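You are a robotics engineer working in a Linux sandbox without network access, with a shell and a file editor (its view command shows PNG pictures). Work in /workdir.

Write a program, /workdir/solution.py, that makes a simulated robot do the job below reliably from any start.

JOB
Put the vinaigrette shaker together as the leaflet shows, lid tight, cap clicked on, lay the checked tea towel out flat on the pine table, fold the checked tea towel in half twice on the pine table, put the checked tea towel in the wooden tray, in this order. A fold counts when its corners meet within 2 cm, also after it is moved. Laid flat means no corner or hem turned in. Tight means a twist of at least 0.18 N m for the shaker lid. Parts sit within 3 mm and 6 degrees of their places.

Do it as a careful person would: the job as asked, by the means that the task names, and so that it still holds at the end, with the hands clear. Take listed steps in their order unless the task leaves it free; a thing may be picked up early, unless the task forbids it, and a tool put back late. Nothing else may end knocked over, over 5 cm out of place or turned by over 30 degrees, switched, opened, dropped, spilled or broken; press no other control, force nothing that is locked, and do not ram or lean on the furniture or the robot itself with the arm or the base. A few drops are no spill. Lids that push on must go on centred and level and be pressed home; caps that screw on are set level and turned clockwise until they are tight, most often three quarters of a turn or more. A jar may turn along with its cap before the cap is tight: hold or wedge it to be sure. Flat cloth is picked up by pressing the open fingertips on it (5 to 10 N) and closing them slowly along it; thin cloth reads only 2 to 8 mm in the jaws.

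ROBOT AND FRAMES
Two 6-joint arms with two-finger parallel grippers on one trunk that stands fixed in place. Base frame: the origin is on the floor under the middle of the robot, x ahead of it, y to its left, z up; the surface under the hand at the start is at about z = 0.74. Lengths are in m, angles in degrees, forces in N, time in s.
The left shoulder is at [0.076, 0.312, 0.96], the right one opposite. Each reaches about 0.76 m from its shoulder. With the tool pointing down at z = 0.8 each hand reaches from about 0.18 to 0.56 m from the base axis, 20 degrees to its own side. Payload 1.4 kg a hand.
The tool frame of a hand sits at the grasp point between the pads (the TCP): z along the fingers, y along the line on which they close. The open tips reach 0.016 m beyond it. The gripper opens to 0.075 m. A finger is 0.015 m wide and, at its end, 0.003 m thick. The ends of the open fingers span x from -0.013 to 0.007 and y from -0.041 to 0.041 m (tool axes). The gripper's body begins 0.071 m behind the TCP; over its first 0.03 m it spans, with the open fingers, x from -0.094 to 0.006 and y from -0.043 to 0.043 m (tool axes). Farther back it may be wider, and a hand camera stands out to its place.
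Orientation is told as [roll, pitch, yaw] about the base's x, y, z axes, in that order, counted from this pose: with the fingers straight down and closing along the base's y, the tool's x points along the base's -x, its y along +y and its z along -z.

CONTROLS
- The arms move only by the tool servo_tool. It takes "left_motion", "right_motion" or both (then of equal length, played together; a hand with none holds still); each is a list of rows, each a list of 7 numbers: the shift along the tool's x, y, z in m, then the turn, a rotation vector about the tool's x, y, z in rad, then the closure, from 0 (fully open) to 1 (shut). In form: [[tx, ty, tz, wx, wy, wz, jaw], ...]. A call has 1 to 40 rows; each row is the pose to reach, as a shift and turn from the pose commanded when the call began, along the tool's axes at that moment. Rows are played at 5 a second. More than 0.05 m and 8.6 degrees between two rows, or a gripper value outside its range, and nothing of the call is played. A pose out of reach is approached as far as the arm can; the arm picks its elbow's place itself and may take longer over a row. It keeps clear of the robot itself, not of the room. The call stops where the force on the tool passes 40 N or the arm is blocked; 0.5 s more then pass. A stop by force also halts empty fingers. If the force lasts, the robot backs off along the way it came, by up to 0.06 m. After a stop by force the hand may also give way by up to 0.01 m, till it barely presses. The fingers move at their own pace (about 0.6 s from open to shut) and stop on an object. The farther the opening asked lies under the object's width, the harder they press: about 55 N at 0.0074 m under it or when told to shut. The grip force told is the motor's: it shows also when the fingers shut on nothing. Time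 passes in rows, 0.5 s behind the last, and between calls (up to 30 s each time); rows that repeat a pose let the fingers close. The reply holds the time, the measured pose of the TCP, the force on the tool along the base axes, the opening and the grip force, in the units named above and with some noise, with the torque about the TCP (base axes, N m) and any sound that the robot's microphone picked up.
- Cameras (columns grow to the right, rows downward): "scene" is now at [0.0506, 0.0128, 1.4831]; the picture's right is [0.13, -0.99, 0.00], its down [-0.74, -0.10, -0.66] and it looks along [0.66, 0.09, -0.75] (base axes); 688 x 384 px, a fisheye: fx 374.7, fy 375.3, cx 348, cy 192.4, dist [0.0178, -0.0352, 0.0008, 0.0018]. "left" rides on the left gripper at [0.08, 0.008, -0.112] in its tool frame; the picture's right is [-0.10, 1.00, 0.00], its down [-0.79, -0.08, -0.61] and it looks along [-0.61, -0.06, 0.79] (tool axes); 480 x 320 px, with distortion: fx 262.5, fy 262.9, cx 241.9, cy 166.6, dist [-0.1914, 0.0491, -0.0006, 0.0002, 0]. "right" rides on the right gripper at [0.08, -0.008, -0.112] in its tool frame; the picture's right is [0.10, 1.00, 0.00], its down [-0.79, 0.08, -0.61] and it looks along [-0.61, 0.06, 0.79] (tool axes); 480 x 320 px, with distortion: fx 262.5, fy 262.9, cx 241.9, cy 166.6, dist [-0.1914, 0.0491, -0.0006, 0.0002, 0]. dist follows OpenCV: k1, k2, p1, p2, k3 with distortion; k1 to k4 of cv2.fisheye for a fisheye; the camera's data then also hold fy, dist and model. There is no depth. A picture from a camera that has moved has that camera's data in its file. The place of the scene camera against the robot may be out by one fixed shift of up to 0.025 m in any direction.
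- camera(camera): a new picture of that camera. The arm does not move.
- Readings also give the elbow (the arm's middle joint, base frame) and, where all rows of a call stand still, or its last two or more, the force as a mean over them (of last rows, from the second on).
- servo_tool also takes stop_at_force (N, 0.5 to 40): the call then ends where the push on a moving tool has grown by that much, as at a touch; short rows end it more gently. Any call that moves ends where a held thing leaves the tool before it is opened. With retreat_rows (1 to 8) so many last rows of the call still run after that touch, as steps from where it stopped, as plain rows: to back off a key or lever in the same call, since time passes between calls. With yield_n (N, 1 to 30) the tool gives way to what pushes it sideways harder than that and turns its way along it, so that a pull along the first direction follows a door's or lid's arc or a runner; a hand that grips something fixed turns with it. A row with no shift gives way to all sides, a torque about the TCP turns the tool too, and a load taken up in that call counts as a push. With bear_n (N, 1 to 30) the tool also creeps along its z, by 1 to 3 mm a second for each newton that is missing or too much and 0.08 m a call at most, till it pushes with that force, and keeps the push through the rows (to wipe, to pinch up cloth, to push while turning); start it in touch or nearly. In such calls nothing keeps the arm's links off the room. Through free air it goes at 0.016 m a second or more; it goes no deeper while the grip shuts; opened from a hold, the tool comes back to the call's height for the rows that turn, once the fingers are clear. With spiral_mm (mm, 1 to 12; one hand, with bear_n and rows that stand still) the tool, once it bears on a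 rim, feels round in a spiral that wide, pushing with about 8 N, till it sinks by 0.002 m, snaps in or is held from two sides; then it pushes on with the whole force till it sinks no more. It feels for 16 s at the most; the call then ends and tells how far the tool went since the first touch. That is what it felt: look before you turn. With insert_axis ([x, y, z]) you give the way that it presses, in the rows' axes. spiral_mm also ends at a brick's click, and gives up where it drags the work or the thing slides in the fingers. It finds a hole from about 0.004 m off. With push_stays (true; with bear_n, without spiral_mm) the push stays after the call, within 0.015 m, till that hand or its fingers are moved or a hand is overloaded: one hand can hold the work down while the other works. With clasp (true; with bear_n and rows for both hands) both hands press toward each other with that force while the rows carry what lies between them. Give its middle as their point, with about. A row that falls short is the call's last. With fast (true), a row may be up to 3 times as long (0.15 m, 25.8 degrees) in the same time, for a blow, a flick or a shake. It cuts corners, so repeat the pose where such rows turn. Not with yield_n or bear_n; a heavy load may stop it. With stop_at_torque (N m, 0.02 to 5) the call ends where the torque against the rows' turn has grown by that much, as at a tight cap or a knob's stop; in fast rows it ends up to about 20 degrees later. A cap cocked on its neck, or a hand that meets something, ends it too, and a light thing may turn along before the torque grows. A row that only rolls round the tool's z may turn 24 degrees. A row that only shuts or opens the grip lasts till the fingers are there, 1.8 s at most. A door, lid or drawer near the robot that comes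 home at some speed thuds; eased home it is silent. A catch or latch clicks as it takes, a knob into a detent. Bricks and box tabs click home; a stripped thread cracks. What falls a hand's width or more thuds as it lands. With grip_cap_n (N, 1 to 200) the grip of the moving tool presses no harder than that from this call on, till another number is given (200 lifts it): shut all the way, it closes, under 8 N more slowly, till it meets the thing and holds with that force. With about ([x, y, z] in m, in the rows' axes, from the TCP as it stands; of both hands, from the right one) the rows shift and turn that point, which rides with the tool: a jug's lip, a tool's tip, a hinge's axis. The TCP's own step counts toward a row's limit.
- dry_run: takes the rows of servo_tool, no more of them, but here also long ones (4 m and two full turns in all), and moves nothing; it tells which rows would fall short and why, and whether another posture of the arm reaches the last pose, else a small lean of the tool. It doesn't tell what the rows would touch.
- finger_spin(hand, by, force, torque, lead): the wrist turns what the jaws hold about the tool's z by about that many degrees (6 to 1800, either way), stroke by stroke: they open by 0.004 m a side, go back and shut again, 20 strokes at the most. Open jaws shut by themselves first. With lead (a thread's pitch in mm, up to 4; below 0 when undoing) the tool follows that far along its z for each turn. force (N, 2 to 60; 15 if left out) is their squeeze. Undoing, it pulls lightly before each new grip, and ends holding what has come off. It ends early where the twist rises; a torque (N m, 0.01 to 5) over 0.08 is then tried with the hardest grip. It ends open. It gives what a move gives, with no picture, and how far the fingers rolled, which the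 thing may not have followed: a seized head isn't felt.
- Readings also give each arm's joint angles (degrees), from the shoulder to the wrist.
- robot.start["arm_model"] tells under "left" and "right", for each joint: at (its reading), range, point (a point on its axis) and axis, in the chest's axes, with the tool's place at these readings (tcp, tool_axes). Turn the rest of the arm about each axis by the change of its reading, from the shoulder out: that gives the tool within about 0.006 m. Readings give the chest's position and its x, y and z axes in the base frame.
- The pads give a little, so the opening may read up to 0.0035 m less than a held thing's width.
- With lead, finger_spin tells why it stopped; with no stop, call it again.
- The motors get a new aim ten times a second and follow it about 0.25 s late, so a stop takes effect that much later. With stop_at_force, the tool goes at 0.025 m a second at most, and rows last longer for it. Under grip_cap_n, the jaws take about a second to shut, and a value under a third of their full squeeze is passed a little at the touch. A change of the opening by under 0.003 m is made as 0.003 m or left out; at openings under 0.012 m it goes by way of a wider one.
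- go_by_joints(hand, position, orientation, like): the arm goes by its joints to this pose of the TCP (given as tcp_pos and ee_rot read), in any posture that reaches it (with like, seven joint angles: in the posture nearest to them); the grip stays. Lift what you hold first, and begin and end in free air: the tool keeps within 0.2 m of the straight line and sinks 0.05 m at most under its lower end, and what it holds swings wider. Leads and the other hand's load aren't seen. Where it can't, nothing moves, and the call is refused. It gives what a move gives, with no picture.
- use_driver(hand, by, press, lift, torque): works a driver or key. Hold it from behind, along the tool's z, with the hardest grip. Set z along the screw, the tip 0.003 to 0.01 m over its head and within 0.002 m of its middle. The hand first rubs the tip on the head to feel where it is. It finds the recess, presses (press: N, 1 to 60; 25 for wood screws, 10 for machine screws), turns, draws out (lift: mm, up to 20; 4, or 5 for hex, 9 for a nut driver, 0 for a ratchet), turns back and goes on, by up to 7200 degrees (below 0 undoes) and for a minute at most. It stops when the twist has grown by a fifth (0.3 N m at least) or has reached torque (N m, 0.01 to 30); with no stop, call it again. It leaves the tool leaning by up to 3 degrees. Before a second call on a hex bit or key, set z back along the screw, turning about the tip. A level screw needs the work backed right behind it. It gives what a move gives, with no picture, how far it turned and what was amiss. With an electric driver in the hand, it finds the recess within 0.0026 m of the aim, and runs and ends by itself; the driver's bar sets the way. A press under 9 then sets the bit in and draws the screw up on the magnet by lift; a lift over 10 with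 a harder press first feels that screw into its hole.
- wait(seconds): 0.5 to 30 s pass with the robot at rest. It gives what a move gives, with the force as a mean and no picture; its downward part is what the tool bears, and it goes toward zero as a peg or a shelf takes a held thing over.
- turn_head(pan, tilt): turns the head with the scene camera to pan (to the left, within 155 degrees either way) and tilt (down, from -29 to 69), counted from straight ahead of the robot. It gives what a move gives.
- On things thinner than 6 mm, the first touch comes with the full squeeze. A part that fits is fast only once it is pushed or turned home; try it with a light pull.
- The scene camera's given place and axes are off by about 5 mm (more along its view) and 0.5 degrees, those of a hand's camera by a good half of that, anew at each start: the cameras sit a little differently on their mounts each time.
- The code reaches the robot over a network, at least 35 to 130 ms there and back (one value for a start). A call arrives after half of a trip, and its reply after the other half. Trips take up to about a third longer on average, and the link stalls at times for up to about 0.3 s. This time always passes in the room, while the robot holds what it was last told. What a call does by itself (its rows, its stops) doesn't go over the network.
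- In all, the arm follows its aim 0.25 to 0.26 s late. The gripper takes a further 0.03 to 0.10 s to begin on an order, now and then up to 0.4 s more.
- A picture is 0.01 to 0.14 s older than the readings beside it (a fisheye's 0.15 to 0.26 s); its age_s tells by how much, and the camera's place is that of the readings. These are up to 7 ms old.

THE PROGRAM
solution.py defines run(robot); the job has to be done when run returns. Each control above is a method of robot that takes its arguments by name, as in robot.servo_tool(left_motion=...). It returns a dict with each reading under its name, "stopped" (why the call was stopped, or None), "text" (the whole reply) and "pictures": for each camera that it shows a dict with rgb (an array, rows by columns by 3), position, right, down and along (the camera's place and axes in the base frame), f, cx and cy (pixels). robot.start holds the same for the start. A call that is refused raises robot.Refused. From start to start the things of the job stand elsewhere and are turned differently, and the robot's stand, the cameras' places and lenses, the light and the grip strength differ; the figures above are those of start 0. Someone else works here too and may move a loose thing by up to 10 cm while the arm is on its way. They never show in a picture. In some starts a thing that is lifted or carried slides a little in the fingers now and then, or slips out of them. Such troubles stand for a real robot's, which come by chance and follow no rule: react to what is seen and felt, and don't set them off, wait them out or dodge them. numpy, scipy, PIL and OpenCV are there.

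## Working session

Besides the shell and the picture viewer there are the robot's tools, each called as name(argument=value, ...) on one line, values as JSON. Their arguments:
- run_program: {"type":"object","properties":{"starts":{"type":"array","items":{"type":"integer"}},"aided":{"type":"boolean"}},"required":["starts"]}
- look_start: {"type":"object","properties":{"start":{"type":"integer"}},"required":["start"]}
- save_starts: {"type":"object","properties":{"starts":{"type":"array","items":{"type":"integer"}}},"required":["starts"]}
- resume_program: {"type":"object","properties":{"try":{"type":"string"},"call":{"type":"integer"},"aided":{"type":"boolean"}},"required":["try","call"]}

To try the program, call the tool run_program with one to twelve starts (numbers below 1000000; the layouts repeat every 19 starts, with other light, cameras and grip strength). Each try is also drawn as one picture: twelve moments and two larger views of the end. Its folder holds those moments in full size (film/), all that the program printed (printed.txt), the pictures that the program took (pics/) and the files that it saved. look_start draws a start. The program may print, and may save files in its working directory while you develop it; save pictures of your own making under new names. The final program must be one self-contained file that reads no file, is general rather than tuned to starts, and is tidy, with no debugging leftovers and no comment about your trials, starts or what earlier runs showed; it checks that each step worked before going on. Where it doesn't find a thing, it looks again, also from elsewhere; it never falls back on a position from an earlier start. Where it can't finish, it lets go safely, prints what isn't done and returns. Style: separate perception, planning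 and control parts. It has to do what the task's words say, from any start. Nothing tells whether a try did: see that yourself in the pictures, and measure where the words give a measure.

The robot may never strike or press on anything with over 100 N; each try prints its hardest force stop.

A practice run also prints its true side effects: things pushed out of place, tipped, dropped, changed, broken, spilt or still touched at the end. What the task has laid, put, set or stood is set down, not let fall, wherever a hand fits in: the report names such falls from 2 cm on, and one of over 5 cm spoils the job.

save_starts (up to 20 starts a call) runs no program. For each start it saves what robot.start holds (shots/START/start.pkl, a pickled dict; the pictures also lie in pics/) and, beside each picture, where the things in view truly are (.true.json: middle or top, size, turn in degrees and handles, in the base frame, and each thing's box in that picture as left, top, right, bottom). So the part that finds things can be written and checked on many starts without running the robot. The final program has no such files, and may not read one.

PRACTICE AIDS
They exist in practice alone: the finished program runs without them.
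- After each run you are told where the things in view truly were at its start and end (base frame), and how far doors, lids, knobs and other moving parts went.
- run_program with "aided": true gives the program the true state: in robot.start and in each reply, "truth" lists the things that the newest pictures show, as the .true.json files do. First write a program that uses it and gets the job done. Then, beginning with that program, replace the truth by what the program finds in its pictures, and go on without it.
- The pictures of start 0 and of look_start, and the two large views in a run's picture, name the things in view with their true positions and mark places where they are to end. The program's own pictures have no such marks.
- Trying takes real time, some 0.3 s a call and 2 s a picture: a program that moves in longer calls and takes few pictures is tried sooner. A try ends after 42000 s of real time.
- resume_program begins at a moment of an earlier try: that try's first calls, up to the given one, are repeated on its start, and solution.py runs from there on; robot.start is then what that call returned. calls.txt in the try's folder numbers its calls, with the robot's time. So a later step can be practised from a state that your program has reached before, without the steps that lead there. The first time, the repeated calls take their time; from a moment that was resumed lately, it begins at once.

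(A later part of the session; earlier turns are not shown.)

```bash
cd /workdir/dev; ./t.sh 096_start62 200 | head -12; ./t.sh 087_start62 200 | head -8; cat fake.py | head -70; cat xt.py | grep -A12 "def slide"; sed -n 1,60p src/23_layout.py
```

```text
[383] located shaker 0.7731 [0.387 0.422 0.81 ] 9.934e-05 err [ 0.2 -2.1 -0.5] t0/0
[385] last look 0.777 [ 1.137 -0.016 -0.716]
[388] gripped 0.0582 [ 0.299  1.927 -0.638]
[392] held 0.557 [ 3.845 -0.087 53.506] 1.559 err [-1.1 -1.7  1.6] t0/2
[399] lowered [-0.734  0.289  1.648] [1.09 0.14 4.5 ]
[405] laid2 c1-c0 [21, 482, -15] c2-c3 [29, 494, 0] c3-c0 [335, -11, -16] max 605 605 open 0.95 top 0.76
[405] checkpoint laid2
[406] sheet [365, 502] -1.3 [414, -44, 740]
[415] pressed [([-2, 2, -2], (8.1)), ([-2, 1, 8], (8.8))]
[417] level left [(-1.0, -6), (-1.0, -3), (-1.0, -9)] 10.2
[417] level right [(0.74, 28), (1.03, 15), (1.52, 8)] 9.1
[419] [0.0018, 0.0022]
[380] sheet [365, 502] -1.3 [414, -44, 740]
[389] pressed [([-4, 0, -2], (8.4)), ([-3, 2, 8], (11.6))]
[395] level left [(-0.91, -8), (-0.91, -11), (-0.91, -13), (-1.01, 1), (-1.01, -1), (-1.01, 2), (-1.01, 5)] 9.4
[395] level right [(0.38, 28), (0.97, 19), (1.37, 10), (1.37, 18), (1.86, -17), (1.86, -14), (1.86, -4)] 11.9
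[397] miss left [[-1, -4, -1], [-5, -9]]
[398] miss right [[2, -4], [-6, -11]]
[399] [0.0024, 0.0024]
[399] checkpoint held1
"""A kinematic stand-in that replays one scene picture, to catch plain errors in motion code."""
from env import *
class FakeRig(Rig):
    def __init__(s,run,cp='cal'):
        s.L=load_log(run); st=unplain(pickle.loads(s.L['states'][cp][1])); s.arms,s.scene_error,s.extra=st; s.left,s.right=s.arms; s.sounds=[]; s.rows=0; sol_dev.RIG[0]=s; s.views=[]; s.room=None; s.worst=1
    def _servo(s,arms,motions,options):
        s.rows+=len(next(iter(motions.values())))
        for a in arms: a.q=a.goal.copy(); a.opening=max(a.gap,0.002); a.force=-a.load*1.2
        return False
    def play(s,tracks,**o):
        if s.room:
            for a,steps in tracks.items():
                for st in steps:
                    P=a.chain.true_pose(st.q,a.errors); c=s.room.distance(P.to_base(gripper_points(st.gap)))
                    if c<0.008: print('  close',a.name,P.p,round(c,3))
        return Rig.play(s,tracks,**o)
    def look(s,arm=None): return s.view
def guard_play(s,tracks,**o):
    n=len(next(iter(tracks.values()))); g=[arm_gap(s.arms,{a:a.chain.true_pose(tracks[a][k].q,a.errors) for a in tracks}) for k in range(n)]; b=[body_gap(a,st.q) for a in tracks for st in tracks[a]]
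    if min(g)<0.028 or min(b)<0.003: print('  guard',round(min(g),3),np.argmin(g),n,round(min(b),3),[tracks[a][-1] and a.chain.forward(tracks[a][-1].q).p for a in tracks])
    return _play(s,tracks,**o)
_play=FakeRig.play; FakeRig.play=guard_play
def slide(job,end,yaw,pull=3):
    rig=job.rig; L,R=rig.arms; st={a:station_of(a) for a in rig.arms}; d=at_height(st[L].point-st[R].point,0); turn=yaw+90-bearing(d)
    goal={a:Station(vec(end,st[a].point[2]+0.007*(a is L))+heading(yaw+90)*norm(d)*(a is L),st[a].yaw+turn,UPRIGHT) for a in rig.arms}; up=lambda s:replace(s,point=s.point+UP*0.008)
    job.carry({a:[up(st[a].toward(goal[a],0.1)),up(st[a].toward(goal[a],0.9)),goal[a]] for a in rig.arms},pace=0.015,push={a:heading(yaw+90)*a.side*pull for a in rig.arms})
    rig.relax(L,R); job.release(L,R); job.withdraw(); away(job,'slid')
def pinch_poses(arm,spot,yaws,room,gap):
    poses=[(cost+(pitch/22)**2,tips_at(spot,tool_axes(yaw,pitch))) for (cost,yaw),pitch in itertools.product(yaws,range(-42,43,6))]
    return sorted(((total,pose) for cost,pose in poses if (total:=cost+0.5*awkwardness(arm,pose,room,gap))<math.inf),key=lambda o:o[0])[:40]
def plan_pinches(arms,spec,room):
    O={a:pinch_poses(a,s,y,room,g) for a,(s,y,g) in spec.items()}
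    for picks in sorted(itertools.product(*O.values()),key=lambda p:sum(x[0] for x in p)):
        poses=dict(zip(O,(p[1] for p in picks)))
        if arm_gap(arms,poses)>0.03 and arm_gap(arms,{a:p.raised(0.065) for a,p in poses.items()})>0.025: return poses


def largest_piece(mask, weight=None):
    labels, count = ndimage.label(mask)
    if not count:
        return mask
    return labels == 1 + np.argmax(ndimage.sum(mask if weight is None else weight, labels, range(1, count + 1)))


def convex_hull(mask):
    hull = np.zeros(mask.shape, np.uint8)
    if mask.any():
        cv2.fillConvexPoly(hull, cv2.convexHull(cv2.findNonZero(mask.astype(np.uint8))), 1)
    return hull > 0


def towel_mask(view, grid, white_ground, board=None, z=TABLE + 0.002):
    """The cells that the towel covers.

    Over `white_ground` only its red tells it from the rest; over the cells of the `board`, its warmer white too.
    """
    colours, reach = Colours(view), round(0.016 / grid.cell)
    lit = view.from_above((colours.brightness > 0.2).astype(np.float32), grid, z) > 0.9
    cloth, red, blue = (view.from_above(cue, grid, z) for cue in (colours.cloth, colours.red, colours.blue))
    checks = lit & (cloth > 0.55) & (red > 0.075)
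    body = grown(grown(checks, reach), -reach)
    body = largest_piece(grown(grown(body, -1), 1))
    if board is not None and (board & lit & ~grown(body, reach)).sum() > 50 and body.any():
        levels = np.median(blue[board & lit & ~grown(body, reach)]), np.percentile(blue[body], 90)
        white_ground = white_ground & ~(board & (blue < np.mean(levels)) & (levels[0] > levels[1] + 0.07))
    mask = body | lit & (cloth > 0.55) & (red > -0.06) & grown(body, 2 * reach) & ~white_ground
    return ndimage.binary_fill_holes(largest_piece(grown(grown(mask, -2), 2) | body, body))


class Layout:
    """What stays put on the table, as maps on the WORKTOP grid."""

    def __init__(self, view, board, tray):
        self.board, self.tray = board, tray
        colours, points = Colours(view), WORKTOP.points(TABLE)
        cloth = view.from_above(colours.cloth, WORKTOP)
        lit = view.from_above(colours.brightness, WORKTOP) > 0.35
        pine = grown(grown(lit & (cloth < 0.45), -3), 3)
        rows = pine[(points[:, 0, 0] > 0.2) & (points[:, 0, 0] < 0.6)].mean(0) > 0.15
        self.table = convex_hull(np.tile(rows, (len(points), 1)))
        on_board = board.distance(points) < 0.008
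        towel = towel_mask(view, WORKTOP, on_board | (points[..., 0] > 0.6))
        paper = grown(grown(lit & (cloth > 0.7) & self.table & (points[..., 0] > 0.56) & ~grown(towel, 1), -9), 9)
        self.leaflet = convex_hull(largest_piece(paper)) if paper.sum() > 300 else points[..., 0] > 0.62
        self.leaflet = convex_hull(self.leaflet | np.roll(self.leaflet, 2, 0) & (points[..., 0] > 0.6))
        self.heap = towel_mask(view, WORKTOP, np.ones(WORKTOP.shape, bool))
        self.bare = self.table & ~self.leaflet & (tray.distance(points) > 0)
        self.bare[[0, -1]] = self.bare[:, [0, -1]] = False
        self.heights = np.maximum.reduce([
            BOARD_HEIGHT * (board.distance(points) < 0),
            TRAY_HEIGHT * (abs(tray.distance(points) + 0.003) < 0.008),
            np.minimum(3.2 * WORKTOP.cell * ndimage.distance_transform_edt(self.leaflet) + 0.03, 0.27) * self.leaflet])

    @staticmethod
    def at(points, image):
```

```bash
cd /workdir/dev; python3 - <<'E'
s=open('xu.py').read()
head=s[:s.index('def plan_pair')]+s[s.index('def press('):s.index('def ridge2')]
new='''
def spot_in(S,spot,cloth):
    guess=S.at(*spot)
    if len(cloth.checks)<4: return None
    miss,index=cKDTree(cloth.checks).query(S.weave.points); k=np.argmin(norm(S.weave.points-guess[:2])+2*miss)
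    weave=Weave(cloth.checks,cloth.checks[index[k]],S.yaw)
    if len(weave.points)<4 or miss[k]>0.024: return None
    return vec(weave.place(S.middle+spot-S.weave.weft[k]),TABLE)
def ridge_poses(arm,point,inward,room,gap,pitch=0,firm=22):
    poses=[(((p*way-pitch)/firm)**2,tips_at(point,tool_axes(inward+90-90*way,p))) for way in (1,-1) for p in range(-42,43,3)]
    return sorted(((total,pose) for cost,pose in poses if (total:=cost+0.5*awkwardness(arm,pose,room,gap))<math.inf),key=lambda o:o[0])
def give_way(arms,holder,poses):
    st=station_of(holder); other=[a for a in arms if a is not holder][0]; qs=[other.joints_for(p) for p in poses]
    q=least_squares(lambda q: vec(*[strain(arms,{holder:q,other:qo},{holder:st}) for qo in qs]),np.clip(holder.goal,Chain.LOW+2.1,Chain.HIGH-2.1),bounds=(Chain.LOW+2,Chain.HIGH-2),x_scale=10,ftol=1e-3,max_nfev=40).x
    return holder.chain.true_pose(q,holder.errors)
def take_ridge(job,arm,S,spot,inward,inset,gap=0.056,force=9,pitch=0,firm=22):
    """spot: weft place on the outline; inward: bearing along the fold line into the cloth"""
    rig=job.rig; u=heading(inward); point=S.at(*spot)+u*inset; pose=ridge_poses(arm,point,inward,job.room,gap,pitch,firm)[0][1]; high=overhead(arm,pose,pose.p[2]+0.065)
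    for holder in job.holding:
        aside=give_way(rig.arms,holder,[pose,high]); trace('aside',round(angle_between(aside.R[:,2],holder.target.R[:,2])),mm(arm_gap(rig.arms,{holder:aside,arm:pose})),mm(arm_gap(rig.arms,{holder:aside,arm:high})))
        rig.straight({holder:aside},pace=0.012)
        top=overhead(arm,pose.shifted(vec(0,0.12*arm.side,0))); rig.follow({arm:[top,high]},hold=3,gap=WIDEST,grip_cap_n=200)
    if not job.holding: job.hover(arm,pose)
    cloth=job.glance(arm,point); seen=spot_in(S,np.array(spot),cloth); trace('seen',None if seen is None else mm(seen-S.at(*spot)))
    seen=S.at(*spot) if seen is None else seen
    off=cloth.edge_offset(seen,heading(inward+90),-u,(-0.02,0.02),0.03); trace('edge',off and mm(off),'yaw',round(yaw_of(pose)),'pitch',round(math.degrees(math.asin(pose.R[:,2]@u))))
    pose=pose.shifted(seen+u*(inset-(off or 0))-point)
    up={arm:pose.raised(0.02)}; rig.straight(up,pace=0.015,gap=gap); rig.settle(up,within=0.0015,tries=4); press(job,{arm:pose},force); level(job,[arm],gap); rig.look(arm); c0=C()
    trace('at',mm(fingertips(arm)-pose.to_base(TIPS)))
    job.work_jaws({arm:np.zeros(3)},0); rig.straight({arm:arm.pose.raised(0.006)},pace=0.01); job.holding.add(arm); rig.look(arm); trace(arm.name,arm.opening,'moved',mm(C()-c0)); job.check_grips()
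def lay(job,short,crease,way,floor=0.008,back=10,taut=0.004,pull=4,slant=0.5,end=0.004,pace=0.012,release=True,name='fold'):
    """crease: where the crease's middle is to end; way: bearing of the laying"""
    rig=job.rig; L,R=rig.arms; starts={a:station_of(a) for a in rig.arms}; d=at_height(starts[L].point-starts[R].point,0); turn=wrap(way+90-bearing(d),180); T=rotation(UP*turn); half=T@unit(d)*(norm(d)+taut)/2; u=heading(way); top=short+0.03
    job.carry({a:[replace(s,point=at_height(s.point,TABLE+0.03+job.sag[a])+unit(d)*a.side*taut/2)] for a,s in starts.items()},hold=0,pace=0.008,push={a:unit(d)*a.side*pull for a in rig.arms})
    job.carry({a:[replace(s,point=at_height(s.point,TABLE+top+job.sag[a])+unit(d)*a.side*taut/2)] for a,s in starts.items()},hold=0,push={a:a.load for a in rig.arms})
    st=lambda a,ahead,h,b=0: Station(vec(crease,TABLE)+half*a.side+u*(ahead-short)+UP*(h+job.sag[a]),starts[a].yaw+turn,T@job.leans[a]-u*b)
    push={a:unit(half)*a.side*pull for a in rig.arms}
    job.carry({a:[st(a,-0.03*slant,top)] for a in rig.arms},hold=8,push=push); spy('hang',L,R); trace([mm(fingertips(a)-(0,0,TABLE)-UP*job.sag[a]) for a in rig.arms])
    way_=[(0.014*slant,short-0.014)]+[(short+end-draping(h,0.006)-0.012*h/short,h) for h in np.arange(short-0.04,0.025,-0.025)]+[(short+end,floor)]
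    job.carry({a:[st(a,x,h,back*(1-h/short)) for x,h in way_] for a in rig.arms},pace=pace,push=push); spy('landed',L,R); trace(*gaps())
    if release: rig.relax(L,R); job.release(L,R); job.withdraw(); away(job,name)
def hold(job,S,axis,grips,d=0.0,name='held',**o):
    """axis: the weft axis that is halved; grips: [(arm,side,inset,options)]"""
    job.leans={}
    for arm,side,inset,opt in grips:
        spot=np.zeros(2); spot[axis]=d; spot[1-axis]=side*S.size[1-axis]/2
        take_ridge(job,arm,S,spot,S.yaw+90*(1-axis)+(180 if side>0 else 0),inset,**{**o,**opt}); job.leans[arm]=station_of(arm).lean
    cp(job,name,([job.sag[a] for a in job.rig.arms],[job.leans[a] for a in job.rig.arms]))
def held(job):
    job.sag,job.leans=(dict(zip(job.rig.arms,x)) for x in job.extra); job.holding=set(job.rig.arms)
def fold1(job,d=0.005,way=70,crease=(0.42,0.05),**o):
    L,R=job.rig.arms; S=sheet(job); trace(*gaps())
    hold(job,S,1,[(L,-1,0.012,{}),(R,1,0.012,{})],-d,'held1')
    lay(job,0.49*S.size[1]-0.028,crease,way,name='fold1',**o)
'''
open('xv.py','w').write(head+new)
E
grep -n "def wrap" -A4 src/10_geometry.py; grep -n "def tool_axes" -A8 src/10_geometry.py; ./mk.sh xv.py 096_start62 laid2 'fold1(job)'; python3 fk.py 096_start62 laid2 2>&1 | tail -30
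```

```text
59:def wrap(angle, period=360):
60-    return (angle + period / 2) % period - period / 2
61-
62-
63-def angle_between(a, b):
91:def tool_axes(yaw, lean=0.0, toward=None):
92-    """Fingers down, turned by yaw, then their tips leant toward a bearing (yaw if none)."""
93-    side = np.cross(heading(yaw if toward is None else toward), UP)
94-    return rotation(side * lean) @ rotation(UP * yaw) @ FINGERS_DOWN
95-
96-
97-@dataclass
98-class Pose:
99-    p: np.ndarray
resume 096_start62 call 405
[0] fold1 c1-c0 [21, 482, -15] c2-c3 [29, 494, 0] c3-c0 [335, -11, -16] max 605 605 open 0.95 top 0.76
6.124016523361206 ['0.037 [(20, 20, -1, 0), (31, 31, -1, 0)]', '0.036 [(26, 26, -1, 0), (41, 41, -1, 0)]', '0.036 [(24, 21, -21, 0), (37, 26, -21, 0)]', '0.036 [(19, 19, -21, 0), (32, 32, -21, 0)]']
rows 252
```

resume_program(try="096_start62", call=405, aided=true)

```text
start 62: the program ran to its end; ended at 948 s after 42 calls; force stops 0; side effects: none; picture: runs/098_start62/film.png
truly, at the start (base frame, m): vinaigrette shaker middle [0.567, 0.199, 0.767], turned 81.0 degrees; strainer insert middle [0.406, 0.342, 0.754], turned -126.0 degrees; shaker lid middle [0.308, 0.396, 0.764], turned -136.0 degrees; spout cap middle [0.326, 0.236, 0.755], turned -21.0 degrees; checked tea towel middle [0.373, -0.029, 0.764], its own corners [[0.402, -0.084, 0.741], [0.246, 0.004, 0.741], [0.295, -0.092, 0.743], [0.57, -0.007, 0.741]], 16% lying open; pine table top [0.535, -0.05, 0.74], turned -90.0 degrees; linen tray top [0.336, -0.437, 0.745], turned -99.0 degrees; prep board middle [0.36, 0.296, 0.743], turned -94.0 degrees
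truly, at the end (base frame, m): vinaigrette shaker middle [0.34, 0.584, 0.8], turned -77.0 degrees; shaker lid middle [0.34, 0.584, 0.862], turned 17.0 degrees; spout cap middle [0.34, 0.584, 0.878], turned -72.0 degrees; checked tea towel middle [0.39, -0.042, 0.743], its own corners [[0.184, -0.087, 0.745], [0.21, -0.057, 0.741], [0.532, -0.168, 0.741], [0.514, -0.199, 0.741]], 47% lying open; pine table top [0.535, -0.05, 0.74], turned -90.0 degrees; linen tray top [0.336, -0.437, 0.745], turned -99.0 degrees; wooden tray middle [0.336, -0.437, 0.755], turned -99.0 degrees; prep board middle [0.36, 0.296, 0.743], turned -94.0 degrees
[447] fold1 c1-c0 [26, 30, -4] c2-c3 [18, 31, 0] c3-c0 [330, -112, -4] max 357 357 open 0.47 top 0.757
real 266 calls 447
```

```bash
cd /workdir/dev; ./t.sh 098_start62 220; ./zz.sh 098_start62 -12 4 0.75
```

```text
[406] sheet [365, 502] -1.4 [414, -44, 740]
[406] c1-c0 [21, 482, -15] c2-c3 [29, 494, 0] c3-c0 [335, -11, -16] max 605 605 open 0.95 top 0.76
[408] seen [-3, 0, 0]
[408] edge -2 yaw -1 pitch -21
[414] pressed [([3, 0, 2], (8.0))]
[414] level left [(-0.38, -9)] 8
[415] at [3, 0, 2]
[418] left 0.0028 moved [[-16, 20, -15], [-22, -37, -1], [-16, -2, 0], [0, 0, 0]]
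[418] aside 18 33 32
[421] seen [-5, 2, 0]
[421] edge -2 yaw -1 pitch -30
[426] pressed [([-1, 1, 4], (7.2))]
[427] level right [(-0.16, -20), (-0.24, -12)] 7.7
[428] at [-1, 1, 4]
[431] right 0.0028 moved [[26, -7, 3], [4, 3, 0], [8, -16, 0], [26, 37, 0]]
[431] checkpoint held1
[431] carry 0.036 [(20, 20, -1, 0), (31, 31, -1, 0)]
[432] carry 0.036 [(26, 26, -1, 0), (40, 40, -1, 0)]
[433] carry 0.036 [(24, 21, -22, 0), (36, 25, -22, 0)]
[436] hang [[168, -108, 37], [181, -87, 25], [499, -217, 11], [487, -237, 39]] [([-5, 0, 3], {}), ([2, -7, -3], {})]
[436] [[184, -114, 251], [493, -231, 245]]
[436] carry 0.036 [(19, 17, -22, 0), (31, 31, -22, 0)]
[439] landed [[184, -87, 5], [209, -57, 1], [533, -168, 1], [515, -199, 1]] [([-5, -3, -1], {}), ([3, -6, 4], {})]
[439] c1-c0 [25, 30, -4] c2-c3 [18, 31, 0] c3-c0 [331, -112, -4] max 358 358 open 0.44 top 0.768
[443] opened [[184, -87, 5], [210, -57, 1], [532, -168, 1], [514, -199, 1]] [([-3, -6, -1], {}), ([1, -4, 1], {})]
[447] fold1 c1-c0 [26, 30, -4] c2-c3 [18, 31, 0] c3-c0 [330, -112, -4] max 357 357 open 0.47 top 0.757
[447] checkpoint fold1
```

View /workdir/view/a.png

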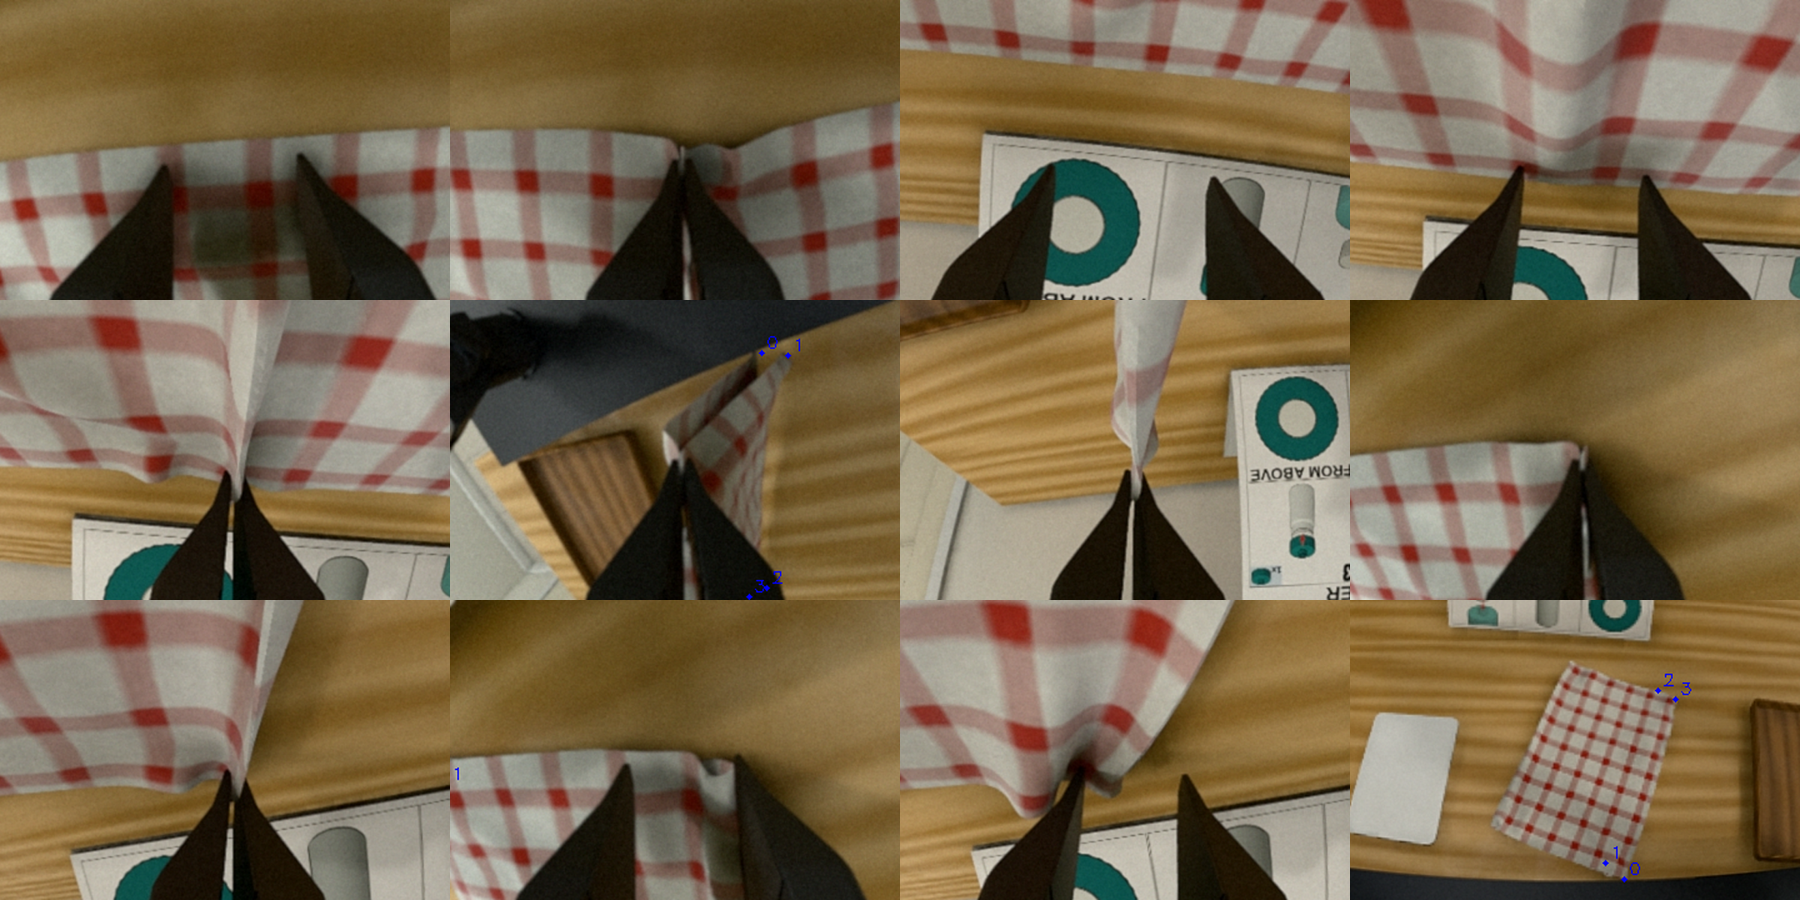

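```bash
cd /workdir/dev; python3 - <<'E'
s=open('xv.py').read()
s=s.replace("slant=0.5,end=0.004,pace=0.012,release","slant=2,end=0.025,mu=0.28,pace=0.012,release")
s=s.replace("u*(ahead-short)","u*(ahead-short-end)")
s=s.replace("st(a,-0.03*slant,top)","st(a,-0.02*slant-0.005,top)")
s=s.replace("way_=[(0.014*slant,short-0.014)]+[(short+end-draping(h,0.006)-0.012*h/short,h) for h in np.arange(short-0.04,0.025,-0.025)]+[(short+end,floor)]",
"way_=[(-0.02*slant,short+0.02),(0.02*slant,short-0.02)]+[(short+end*(1-h/short)-draping(h,mu*(short-h)),h) for h in np.arange(short-0.045,0.025,-0.025)]+[(short+end,floor)]")
s+='''
def relay1(job,short=0.218,crease=(0.41,0.08),way=80,**o):
    held(job); lay(job,short,crease,way,name='fold1',**o)
'''
open('xv.py','w').write(s)
E
./mk.sh xv.py 098_start62 held1 'relay1(job)'; python3 fk.py 098_start62 held1 'job.extra=spread' 2>&1 | tail -30
```

```text
resume 098_start62 call 431
[0] fold1 c1-c0 [21, 482, -15] c2-c3 [29, 494, 0] c3-c0 [335, -11, -16] max 605 605 open 0.95 top 0.76
5.8283209800720215 ['0.036 [(20, 20, -1, 0), (31, 31, -1, 0)]', '0.036 [(26, 26, -1, 0), (40, 40, -1, 0)]', '0.036 [(32, 32, -12, 0), (36, 27, -12, 0)]', '0.036 [(30, 18, -12, 0), (35, 35, -12, 0)]']
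rows 120
```

resume_program(try="098_start62", call=431, aided=true)

```text
start 62: the program ran to its end; ended at 959 s after 16 calls; force stops 0; side effects: none; picture: runs/099_start62/film.png
truly, at the start (base frame, m): vinaigrette shaker middle [0.567, 0.199, 0.767], turned 81.0 degrees; strainer insert middle [0.406, 0.342, 0.754], turned -126.0 degrees; shaker lid middle [0.308, 0.396, 0.764], turned -136.0 degrees; spout cap middle [0.326, 0.236, 0.755], turned -21.0 degrees; checked tea towel middle [0.373, -0.029, 0.764], its own corners [[0.402, -0.084, 0.741], [0.246, 0.004, 0.741], [0.295, -0.092, 0.743], [0.57, -0.007, 0.741]], 16% lying open; pine table top [0.535, -0.05, 0.74], turned -90.0 degrees; linen tray top [0.336, -0.437, 0.745], turned -99.0 degrees; prep board middle [0.36, 0.296, 0.743], turned -94.0 degrees
truly, at the end (base frame, m): vinaigrette shaker middle [0.34, 0.584, 0.8], turned -77.0 degrees; shaker lid middle [0.34, 0.584, 0.862], turned 17.0 degrees; spout cap middle [0.34, 0.584, 0.878], turned -72.0 degrees; checked tea towel middle [0.396, -0.021, 0.743], its own corners [[0.197, -0.094, 0.749], [0.199, -0.108, 0.747], [0.544, -0.175, 0.753], [0.538, -0.157, 0.744]], 50% lying open; pine table top [0.535, -0.05, 0.74], turned -90.0 degrees; linen tray top [0.336, -0.437, 0.745], turned -99.0 degrees; wooden tray middle [0.336, -0.437, 0.755], turned -99.0 degrees; prep board middle [0.36, 0.296, 0.743], turned -94.0 degrees
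[447] fold1 c1-c0 [2, -14, -2] c2-c3 [6, -18, 9] c3-c0 [341, -63, -5] max 356 356 open 0.5 top 0.762
real 140 calls 447
```

```bash
cd /workdir/dev; ./t.sh 099_start62 220 | grep -v carry
```

```text
[436] hang [[180, -175, 38], [192, -161, 20], [531, -219, 13], [517, -247, 40]] [([-5, -1, 3], {}), ([6, -8, -2], {})]
[436] [[197, -177, 251], [525, -239, 246]]
[439] landed [[196, -94, 9], [198, -108, 7], [547, -174, 10], [539, -154, 4]] [([-6, -2, -1], {}), ([3, -4, 3], {})]
[439] c1-c0 [2, -14, -2] c2-c3 [8, -20, 6] c3-c0 [343, -60, -5] max 360 360 open 0.48 top 0.767
[443] opened [[197, -94, 9], [199, -108, 7], [544, -175, 13], [538, -157, 4]] [([-3, -11, 0], {}), ([5, -1, 2], {})]
[447] fold1 c1-c0 [2, -14, -2] c2-c3 [6, -18, 9] c3-c0 [341, -63, -5] max 356 356 open 0.5 top 0.762
[447] checkpoint fold1
```

```bash
cd /workdir/dev; ./zz.sh 099_start62 -1 1 1.6; cat zz.sh; cat z.py
```

```text
#!/bin/bash
# zz.sh RUN FIRST cols scale
cd /workdir/dev; python3 z.py $1:$(python3 -c "
from env import *
print('+'.join(str(v.call) for v in load_log('$1')['views'][$2:]))") ${3:-4} ${4:-0.6}
"""z.py RUN:call[,RUN:call...] cols : zoomed views"""
from env import *
from v9 import mark
ims=[]; logs={}
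for a in sys.argv[1].split(','):
    r,calls=a.split(':'); L=load_log(r)
    for v in L['views']:
        if str(v.call) in calls.split('+'):
            ims.append(cv2.resize(mark(v)[110:350,170:530] if v.fisheye else mark(v)[0:240,60:420],(600,400),interpolation=cv2.INTER_CUBIC))
show(ims,int(sys.argv[2]),float(sys.argv[3]) if len(sys.argv)>3 else 1.0)
```

View /workdir/view/a.png

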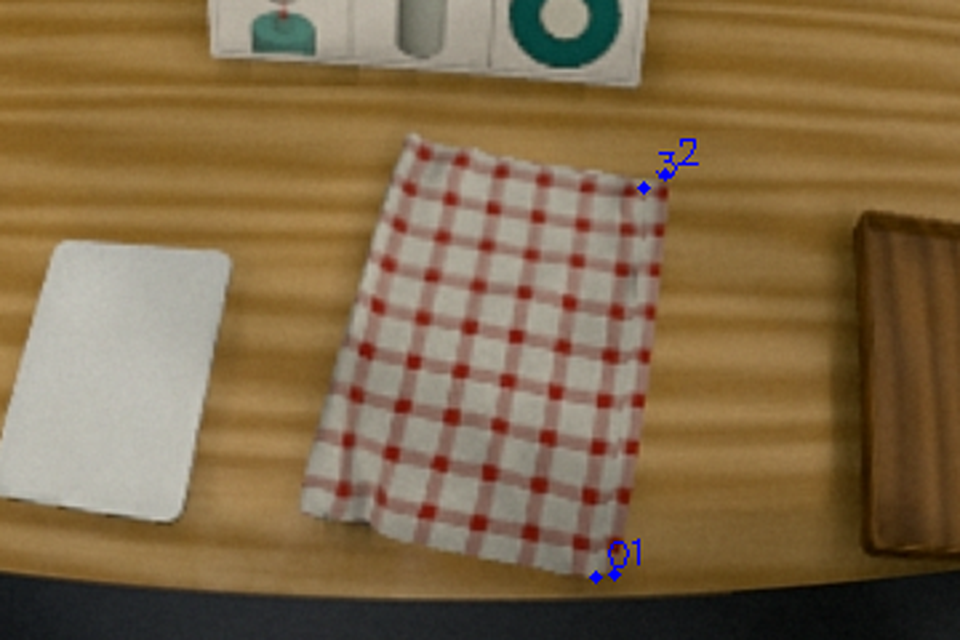

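```bash
cd /workdir/dev; cat >> xv.py <<'E'
def half_of(S,axis):
    e=np.eye(2)[axis]*S.size/2; return norm(S.at(*e)-S.at(*-e))/2
def fold2(job,d=0.0,way=-35,crease=(0.47,-0.10),inset=0.011,pitch=27,gap=0.056,**o):
    L,R=job.rig.arms; S=sheet(job); trace(*gaps(),half_of(S,0))
    hold(job,S,0,[(R,-1,inset,dict(pitch=pitch,firm=6)),(L,1,0.016,dict(pitch=10))],d,'held2',gap=gap)
    lay(job,half_of(S,0)-gap/2,crease,way,name='fold2',**o)
E
./mk.sh xv.py 099_start62 fold1 'fold2(job,pull=3)'; python3 fk.py 099_start62 fold1 2>&1 | tail -30
```

```text
resume 099_start62 call 447
[0] fold2 c1-c0 [2, -14, -2] c2-c3 [6, -18, 9] c3-c0 [341, -63, -5] max 356 356 open 0.5 top 0.762
5.658615350723267 ['0.099 [(9, 9, -100, 0), (27, 27, 80, 0)]', '0.101 [(12, 12, -100, 0), (30, 30, 80, 0)]', '0.082 [(10, 8, -122, 0), (29, 26, 58, 0)]', '0.083 [(14, 14, -122, 0), (29, 29, 58, 0)]']
rows 250
```

resume_program(try="099_start62", call=447, aided=true)

```text
start 62: the program ran to its end; ended at 1059 s after 49 calls; force stops 0; side effects: none; picture: runs/100_start62/film.png
truly, at the start (base frame, m): vinaigrette shaker middle [0.567, 0.199, 0.767], turned 81.0 degrees; strainer insert middle [0.406, 0.342, 0.754], turned -126.0 degrees; shaker lid middle [0.308, 0.396, 0.764], turned -136.0 degrees; spout cap middle [0.326, 0.236, 0.755], turned -21.0 degrees; checked tea towel middle [0.373, -0.029, 0.764], its own corners [[0.402, -0.084, 0.741], [0.246, 0.004, 0.741], [0.295, -0.092, 0.743], [0.57, -0.007, 0.741]], 16% lying open; pine table top [0.535, -0.05, 0.74], turned -90.0 degrees; linen tray top [0.336, -0.437, 0.745], turned -99.0 degrees; prep board middle [0.36, 0.296, 0.743], turned -94.0 degrees
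truly, at the end (base frame, m): vinaigrette shaker middle [0.34, 0.584, 0.8], turned -77.0 degrees; shaker lid middle [0.34, 0.584, 0.862], turned 17.0 degrees; spout cap middle [0.34, 0.584, 0.878], turned -72.0 degrees; checked tea towel middle [0.426, -0.057, 0.745], its own corners [[0.289, -0.124, 0.751], [0.292, -0.148, 0.748], [0.317, -0.148, 0.741], [0.327, -0.121, 0.741]], 28% lying open; pine table top [0.535, -0.05, 0.74], turned -90.0 degrees; linen tray top [0.336, -0.437, 0.745], turned -99.0 degrees; wooden tray middle [0.336, -0.437, 0.755], turned -99.0 degrees; prep board middle [0.36, 0.296, 0.743], turned -94.0 degrees
[496] fold2 c1-c0 [3, -24, -3] c2-c3 [-10, -27, 0] c3-c0 [38, 3, -10] max 45 44 open 0.28 top 0.767
real 259 calls 496
```

```bash
cd /workdir/dev; ./t.sh 100_start62 220 | grep -v carry;  ./zz.sh 100_start62 -13 5 0.62
```

```text
[448] sheet [365, 255] -10.3 [395, -24, 740]
[448] c1-c0 [2, -14, -2] c2-c3 [6, -18, 9] c3-c0 [341, -63, -5] max 356 356 open 0.5 top 0.762 0.178
[450] seen [-4, 3, 0]
[450] edge 2 yaw 80 pitch 27
[455] pressed [([0, 1, 7], (7.2))]
[461] level right [(0.28, 23), (0.37, 19), (0.64, 14), (1.0, 16), (1.09, 15), (1.27, 13), (1.81, 2)] 8.5
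[462] at [1, 1, 6]
[465] right 0.0084 moved [[6, -8, 0], [12, -11, 0], [-57, -20, 0], [-37, -19, -2]]
[465] aside 0 91 97
[468] seen [-4, -10, 0]
[468] edge -3 yaw -100 pitch 9
[475] pressed [([1, -2, 0], (8.9))]
[475] level left [(0.49, -9)] 8.9
[476] at [2, -2, 0]
[477]    > stopped in row 6 (left hand): the held thing left the tool; the commanded pose is now the measured one
[480] left 0.0036 moved [[17, 38, 2], [11, 34, 1], [3, 11, 1], [2, 11, 0]]
[480] checkpoint held2
[485] hang [[215, -54, 15], [213, -77, 22], [245, -79, 29], [266, -56, 25]] [([-1, 8, -6], {}), ([5, -7, -8], {})]
[485] [[347, 117, 174], [236, -64, 172]]
[488] landed [[285, -111, 11], [285, -136, 8], [310, -138, 1], [323, -113, 1]] [([2, 14, 0], {}), ([12, -1, 2], {})]
[488] c1-c0 [0, -25, -3] c2-c3 [-13, -25, 0] c3-c0 [38, -2, -10] max 45 44 open 0.26 top 0.772
[492] opened [[289, -122, 11], [292, -147, 9], [316, -147, 1], [327, -120, 1]] [([1, 1, 0], {}), ([8, -6, -2], {})]
[496] fold2 c1-c0 [3, -24, -3] c2-c3 [-10, -27, 0] c3-c0 [38, 3, -10] max 45 44 open 0.28 top 0.767
[496] checkpoint fold2
```

View /workdir/view/a.png

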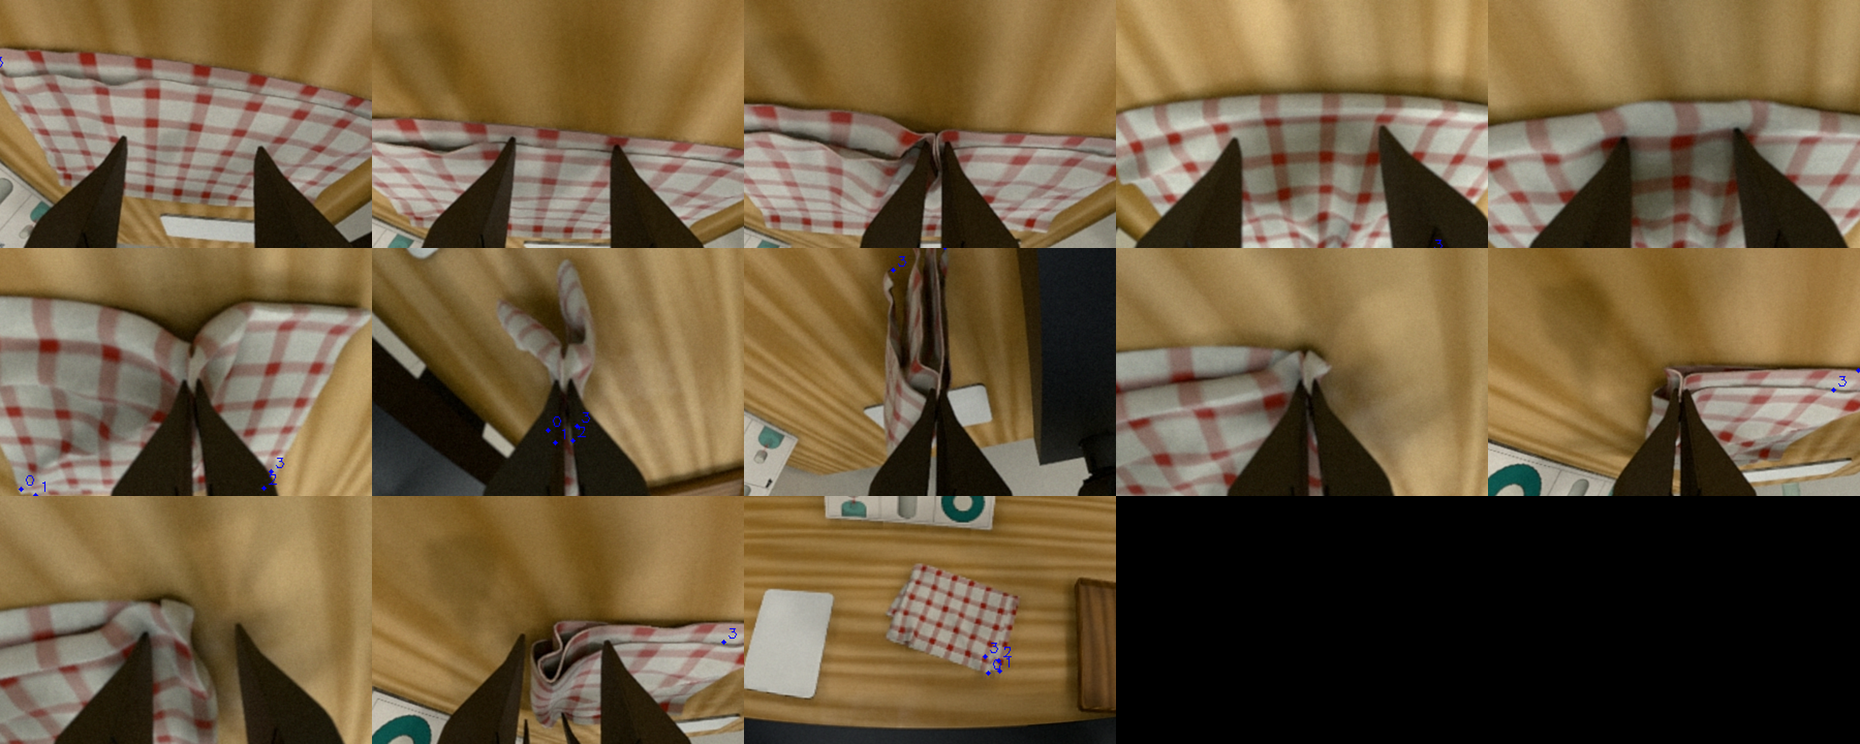

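```bash
cd /workdir/dev; python3 - <<'E'
s=open('xv.py').read()
i,j=s.index('def take_ridge'),s.index('def lay(')
s=s[:i]+'''def take_ridges(job,S,grips,gap=0.056,force=9):
    """grips: {arm:(weft spot on the outline, bearing into the cloth, inset, pitch, firm)}"""
    rig=job.rig; points={a:S.at(*g[0])+heading(g[1])*g[2] for a,g in grips.items()}
    poses={a:ridge_poses(a,points[a],g[1],job.room,gap,*g[3:])[0][1] for a,g in grips.items()}; high={a:overhead(a,p,p.p[2]+0.065) for a,p in poses.items()}
    for holder in job.holding:
        (arm,pose),=poses.items(); aside=give_way(rig.arms,holder,[pose,high[arm]]); trace('aside',round(angle_between(aside.R[:,2],holder.target.R[:,2])),mm(arm_gap(rig.arms,{holder:aside,arm:pose})),mm(arm_gap(rig.arms,{holder:aside,arm:high[arm]})))
        rig.straight({holder:aside},pace=0.012)
    rig.follow({a:[overhead(a,p.shifted(vec(0,0.08*a.side,0))),high[a]] for a,p in poses.items()},hold=3,gap=WIDEST,grip_cap_n=200)
    for arm,(spot,inward,inset,*_) in grips.items():
        u=heading(inward); cloth=job.glance(arm,points[arm]); seen=spot_in(S,np.array(spot),cloth); miss=None if seen is None else mm(seen-S.at(*spot))
        seen=S.at(*spot) if seen is None else seen
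        off=cloth.edge_offset(seen,heading(inward+90),-u,(-0.02,0.02),0.03); trace('seen',miss,'edge',off and mm(off),'yaw',round(yaw_of(poses[arm])),'pitch',round(math.degrees(math.asin(poses[arm].R[:,2]@u))))
        poses[arm]=poses[arm].shifted(seen+u*(inset-(off or 0))-points[arm])
    up={a:p.raised(0.02) for a,p in poses.items()}; rig.straight(up,pace=0.015,gap=gap); rig.settle(up,within=0.0015,tries=4); press(job,poses,force); level(job,list(poses),gap); c0=C()
    for a in poses: rig.look(a)
    trace('at',[mm(fingertips(a)-p.to_base(TIPS)) for a,p in poses.items()]); c0=C(); t0={a:fingertips(a) for a in poses}
    job.work_jaws({a:np.zeros(3) for a in poses},0); drift=[mm(fingertips(a)-t0[a]) for a in poses]; rig.straight({a:a.pose.raised(0.006) for a in poses},pace=0.01); job.holding|=set(poses)
    for a in poses: rig.look(a); job.leans[a]=station_of(a).lean
    trace([a.opening for a in poses],'drift',drift,'moved',mm((C()-c0)[:,:2])); job.check_grips()
def uv(way):
    c=C(); return 'uv',mm((c-c[0])@np.array([heading(way),heading(way+90)]).T)[1:],'z',mm(c[:,2]-TABLE),'max',mm(norm(c[:,None]-c).max())
'''+s[j:]
i,j=s.index('def hold('),s.index('def held(')
s=s[:i]+'''def hold(job,S,axis,groups,d=0.0,name='held',**o):
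    """axis: the weft axis that is halved; groups: [{arm:(side,inset,pitch,firm)}]"""
    job.leans={}
    def spot(side):
        s=np.zeros(2); s[axis]=d; s[1-axis]=side*S.size[1-axis]/2; return s
    for group in groups: take_ridges(job,S,{a:(spot(side),S.yaw+90*(1-axis)+(180 if side>0 else 0),*rest) for a,(side,*rest) in group.items()},**o)
    cp(job,name,([job.sag[a] for a in job.rig.arms],[job.leans[a] for a in job.rig.arms]))
'''+s[j:]
s=s.replace("[(L,-1,0.012,{}),(R,1,0.012,{})]","[{L:(-1,0.012,0,22)},{R:(1,0.012,0,22)}]")
s=s.replace("[(R,-1,inset,dict(pitch=pitch,firm=6)),(L,1,0.016,dict(pitch=10))]","[{R:(-1,inset,pitch,6),L:(1,0.016,10,22)}]")
s=s.replace("spy('hang',L,R); trace([mm(fingertips(a)-(0,0,TABLE)-UP*job.sag[a]) for a in rig.arms])","rig.look(L); rig.look(R); trace('hang',*uv(way),[mm(fingertips(a)[2]-TABLE-job.sag[a]) for a in rig.arms])")
s=s.replace("spy('landed',L,R); trace(*gaps())","rig.look(L); rig.look(R); trace('landed',*uv(way))")
s=s.replace("job.withdraw(); away(job,name)","job.withdraw(); job.survey(); trace(name,*uv(way),level=0); cp(job,name)")
s+='''
def relay2(job,short=0.147,crease=(0.47,-0.10),way=-35,**o):
    held(job); lay(job,short,crease,way,name='fold2',**o)
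'''
open('xv.py','w').write(s)
E
sed -i 's/^        spy("opened", \*arms)  #DBG$//' src/60_towel.py
./mk.sh xv.py 099_start62 fold1 'fold2(job,d=-0.005,pull=3,back=22,floor=0.012)'; python3 fk.py 099_start62 fold1 2>&1 | tail -3
```

```text
resume 099_start62 call 447
[0] fold2 uv [[10, -10], [331, 133], [315, 144]] z [9, 7, 13, 4] max 356
5.975851774215698 ['0.099 [(9, 9, -100, 0), (27, 27, 80, 0)]', '0.101 [(12, 12, -100, 0), (30, 30, 80, 0)]', '0.081 [(10, 8, -122, 0), (29, 26, 58, 0)]', '0.082 [(14, 14, -122, 0), (33, 33, 58, 0)]']
rows 182
```

resume_program(try="099_start62", call=447, aided=true)

```text
start 62: the program ran to its end; ended at 1027 s after 31 calls; force stops 0; side effects: none; picture: runs/101_start62/film.png
truly, at the start (base frame, m): vinaigrette shaker middle [0.567, 0.199, 0.767], turned 81.0 degrees; strainer insert middle [0.406, 0.342, 0.754], turned -126.0 degrees; shaker lid middle [0.308, 0.396, 0.764], turned -136.0 degrees; spout cap middle [0.326, 0.236, 0.755], turned -21.0 degrees; checked tea towel middle [0.373, -0.029, 0.764], its own corners [[0.402, -0.084, 0.741], [0.246, 0.004, 0.741], [0.295, -0.092, 0.743], [0.57, -0.007, 0.741]], 16% lying open; pine table top [0.535, -0.05, 0.74], turned -90.0 degrees; linen tray top [0.336, -0.437, 0.745], turned -99.0 degrees; prep board middle [0.36, 0.296, 0.743], turned -94.0 degrees
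truly, at the end (base frame, m): vinaigrette shaker middle [0.34, 0.584, 0.8], turned -77.0 degrees; shaker lid middle [0.34, 0.584, 0.862], turned 17.0 degrees; spout cap middle [0.34, 0.584, 0.878], turned -72.0 degrees; checked tea towel middle [0.443, -0.07, 0.745], its own corners [[0.304, -0.109, 0.75], [0.308, -0.135, 0.746], [0.294, -0.11, 0.741], [0.321, -0.105, 0.742]], 26% lying open; pine table top [0.535, -0.05, 0.74], turned -90.0 degrees; linen tray top [0.336, -0.437, 0.745], turned -99.0 degrees; wooden tray middle [0.336, -0.437, 0.755], turned -99.0 degrees; prep board middle [0.36, 0.296, 0.743], turned -94.0 degrees
[478] fold2 uv [[18, -19], [-8, -7], [12, 13]] z [10, 6, 1, 2] max 33
real 183 calls 478
```

```bash
cd /workdir/dev; ./t.sh 101_start62 220 | grep -v carry;  ./zz.sh 101_start62 -9 5 0.62
```

```text
[448] sheet [365, 255] -10.3 [395, -24, 740]
[448] c1-c0 [2, -14, -2] c2-c3 [6, -18, 9] c3-c0 [341, -63, -5] max 356 356 open 0.5 top 0.762 0.1779
[450] seen [-4, 3, 0] edge 2 yaw 80 pitch 27
[451] seen [-4, -4, 0] edge 0 yaw -100 pitch 9
[456] pressed [([-1, -1, 7], (9.4)), ([-1, -1, 0], (8.7))]
[458] level right [(0.76, 22), (0.76, 25), (1.2, 11)] 9.8
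[458] level left [(0.17, -26), (-0.52, -18), (-0.82, -9)] 9
[460] at [[-1, 0, 6], [-1, 0, -1]]
[464] [0.0032, 0.0028] drift [[0, 6, 0], [-1, 0, 0]] moved [[23, 0], [35, -4], [-22, 7], [-16, 11]]
[464] checkpoint held2
[469] hang uv [[5, -20], [21, -6], [27, 16]] z [26, 45, 14, 29] max 45 [178, 180]
[472] landed uv [[19, -20], [-8, -8], [12, 13]] z [9, 5, 1, 2] max 34
[478] fold2 uv [[18, -19], [-8, -7], [12, 13]] z [10, 6, 1, 2] max 33
[478] checkpoint fold2
```

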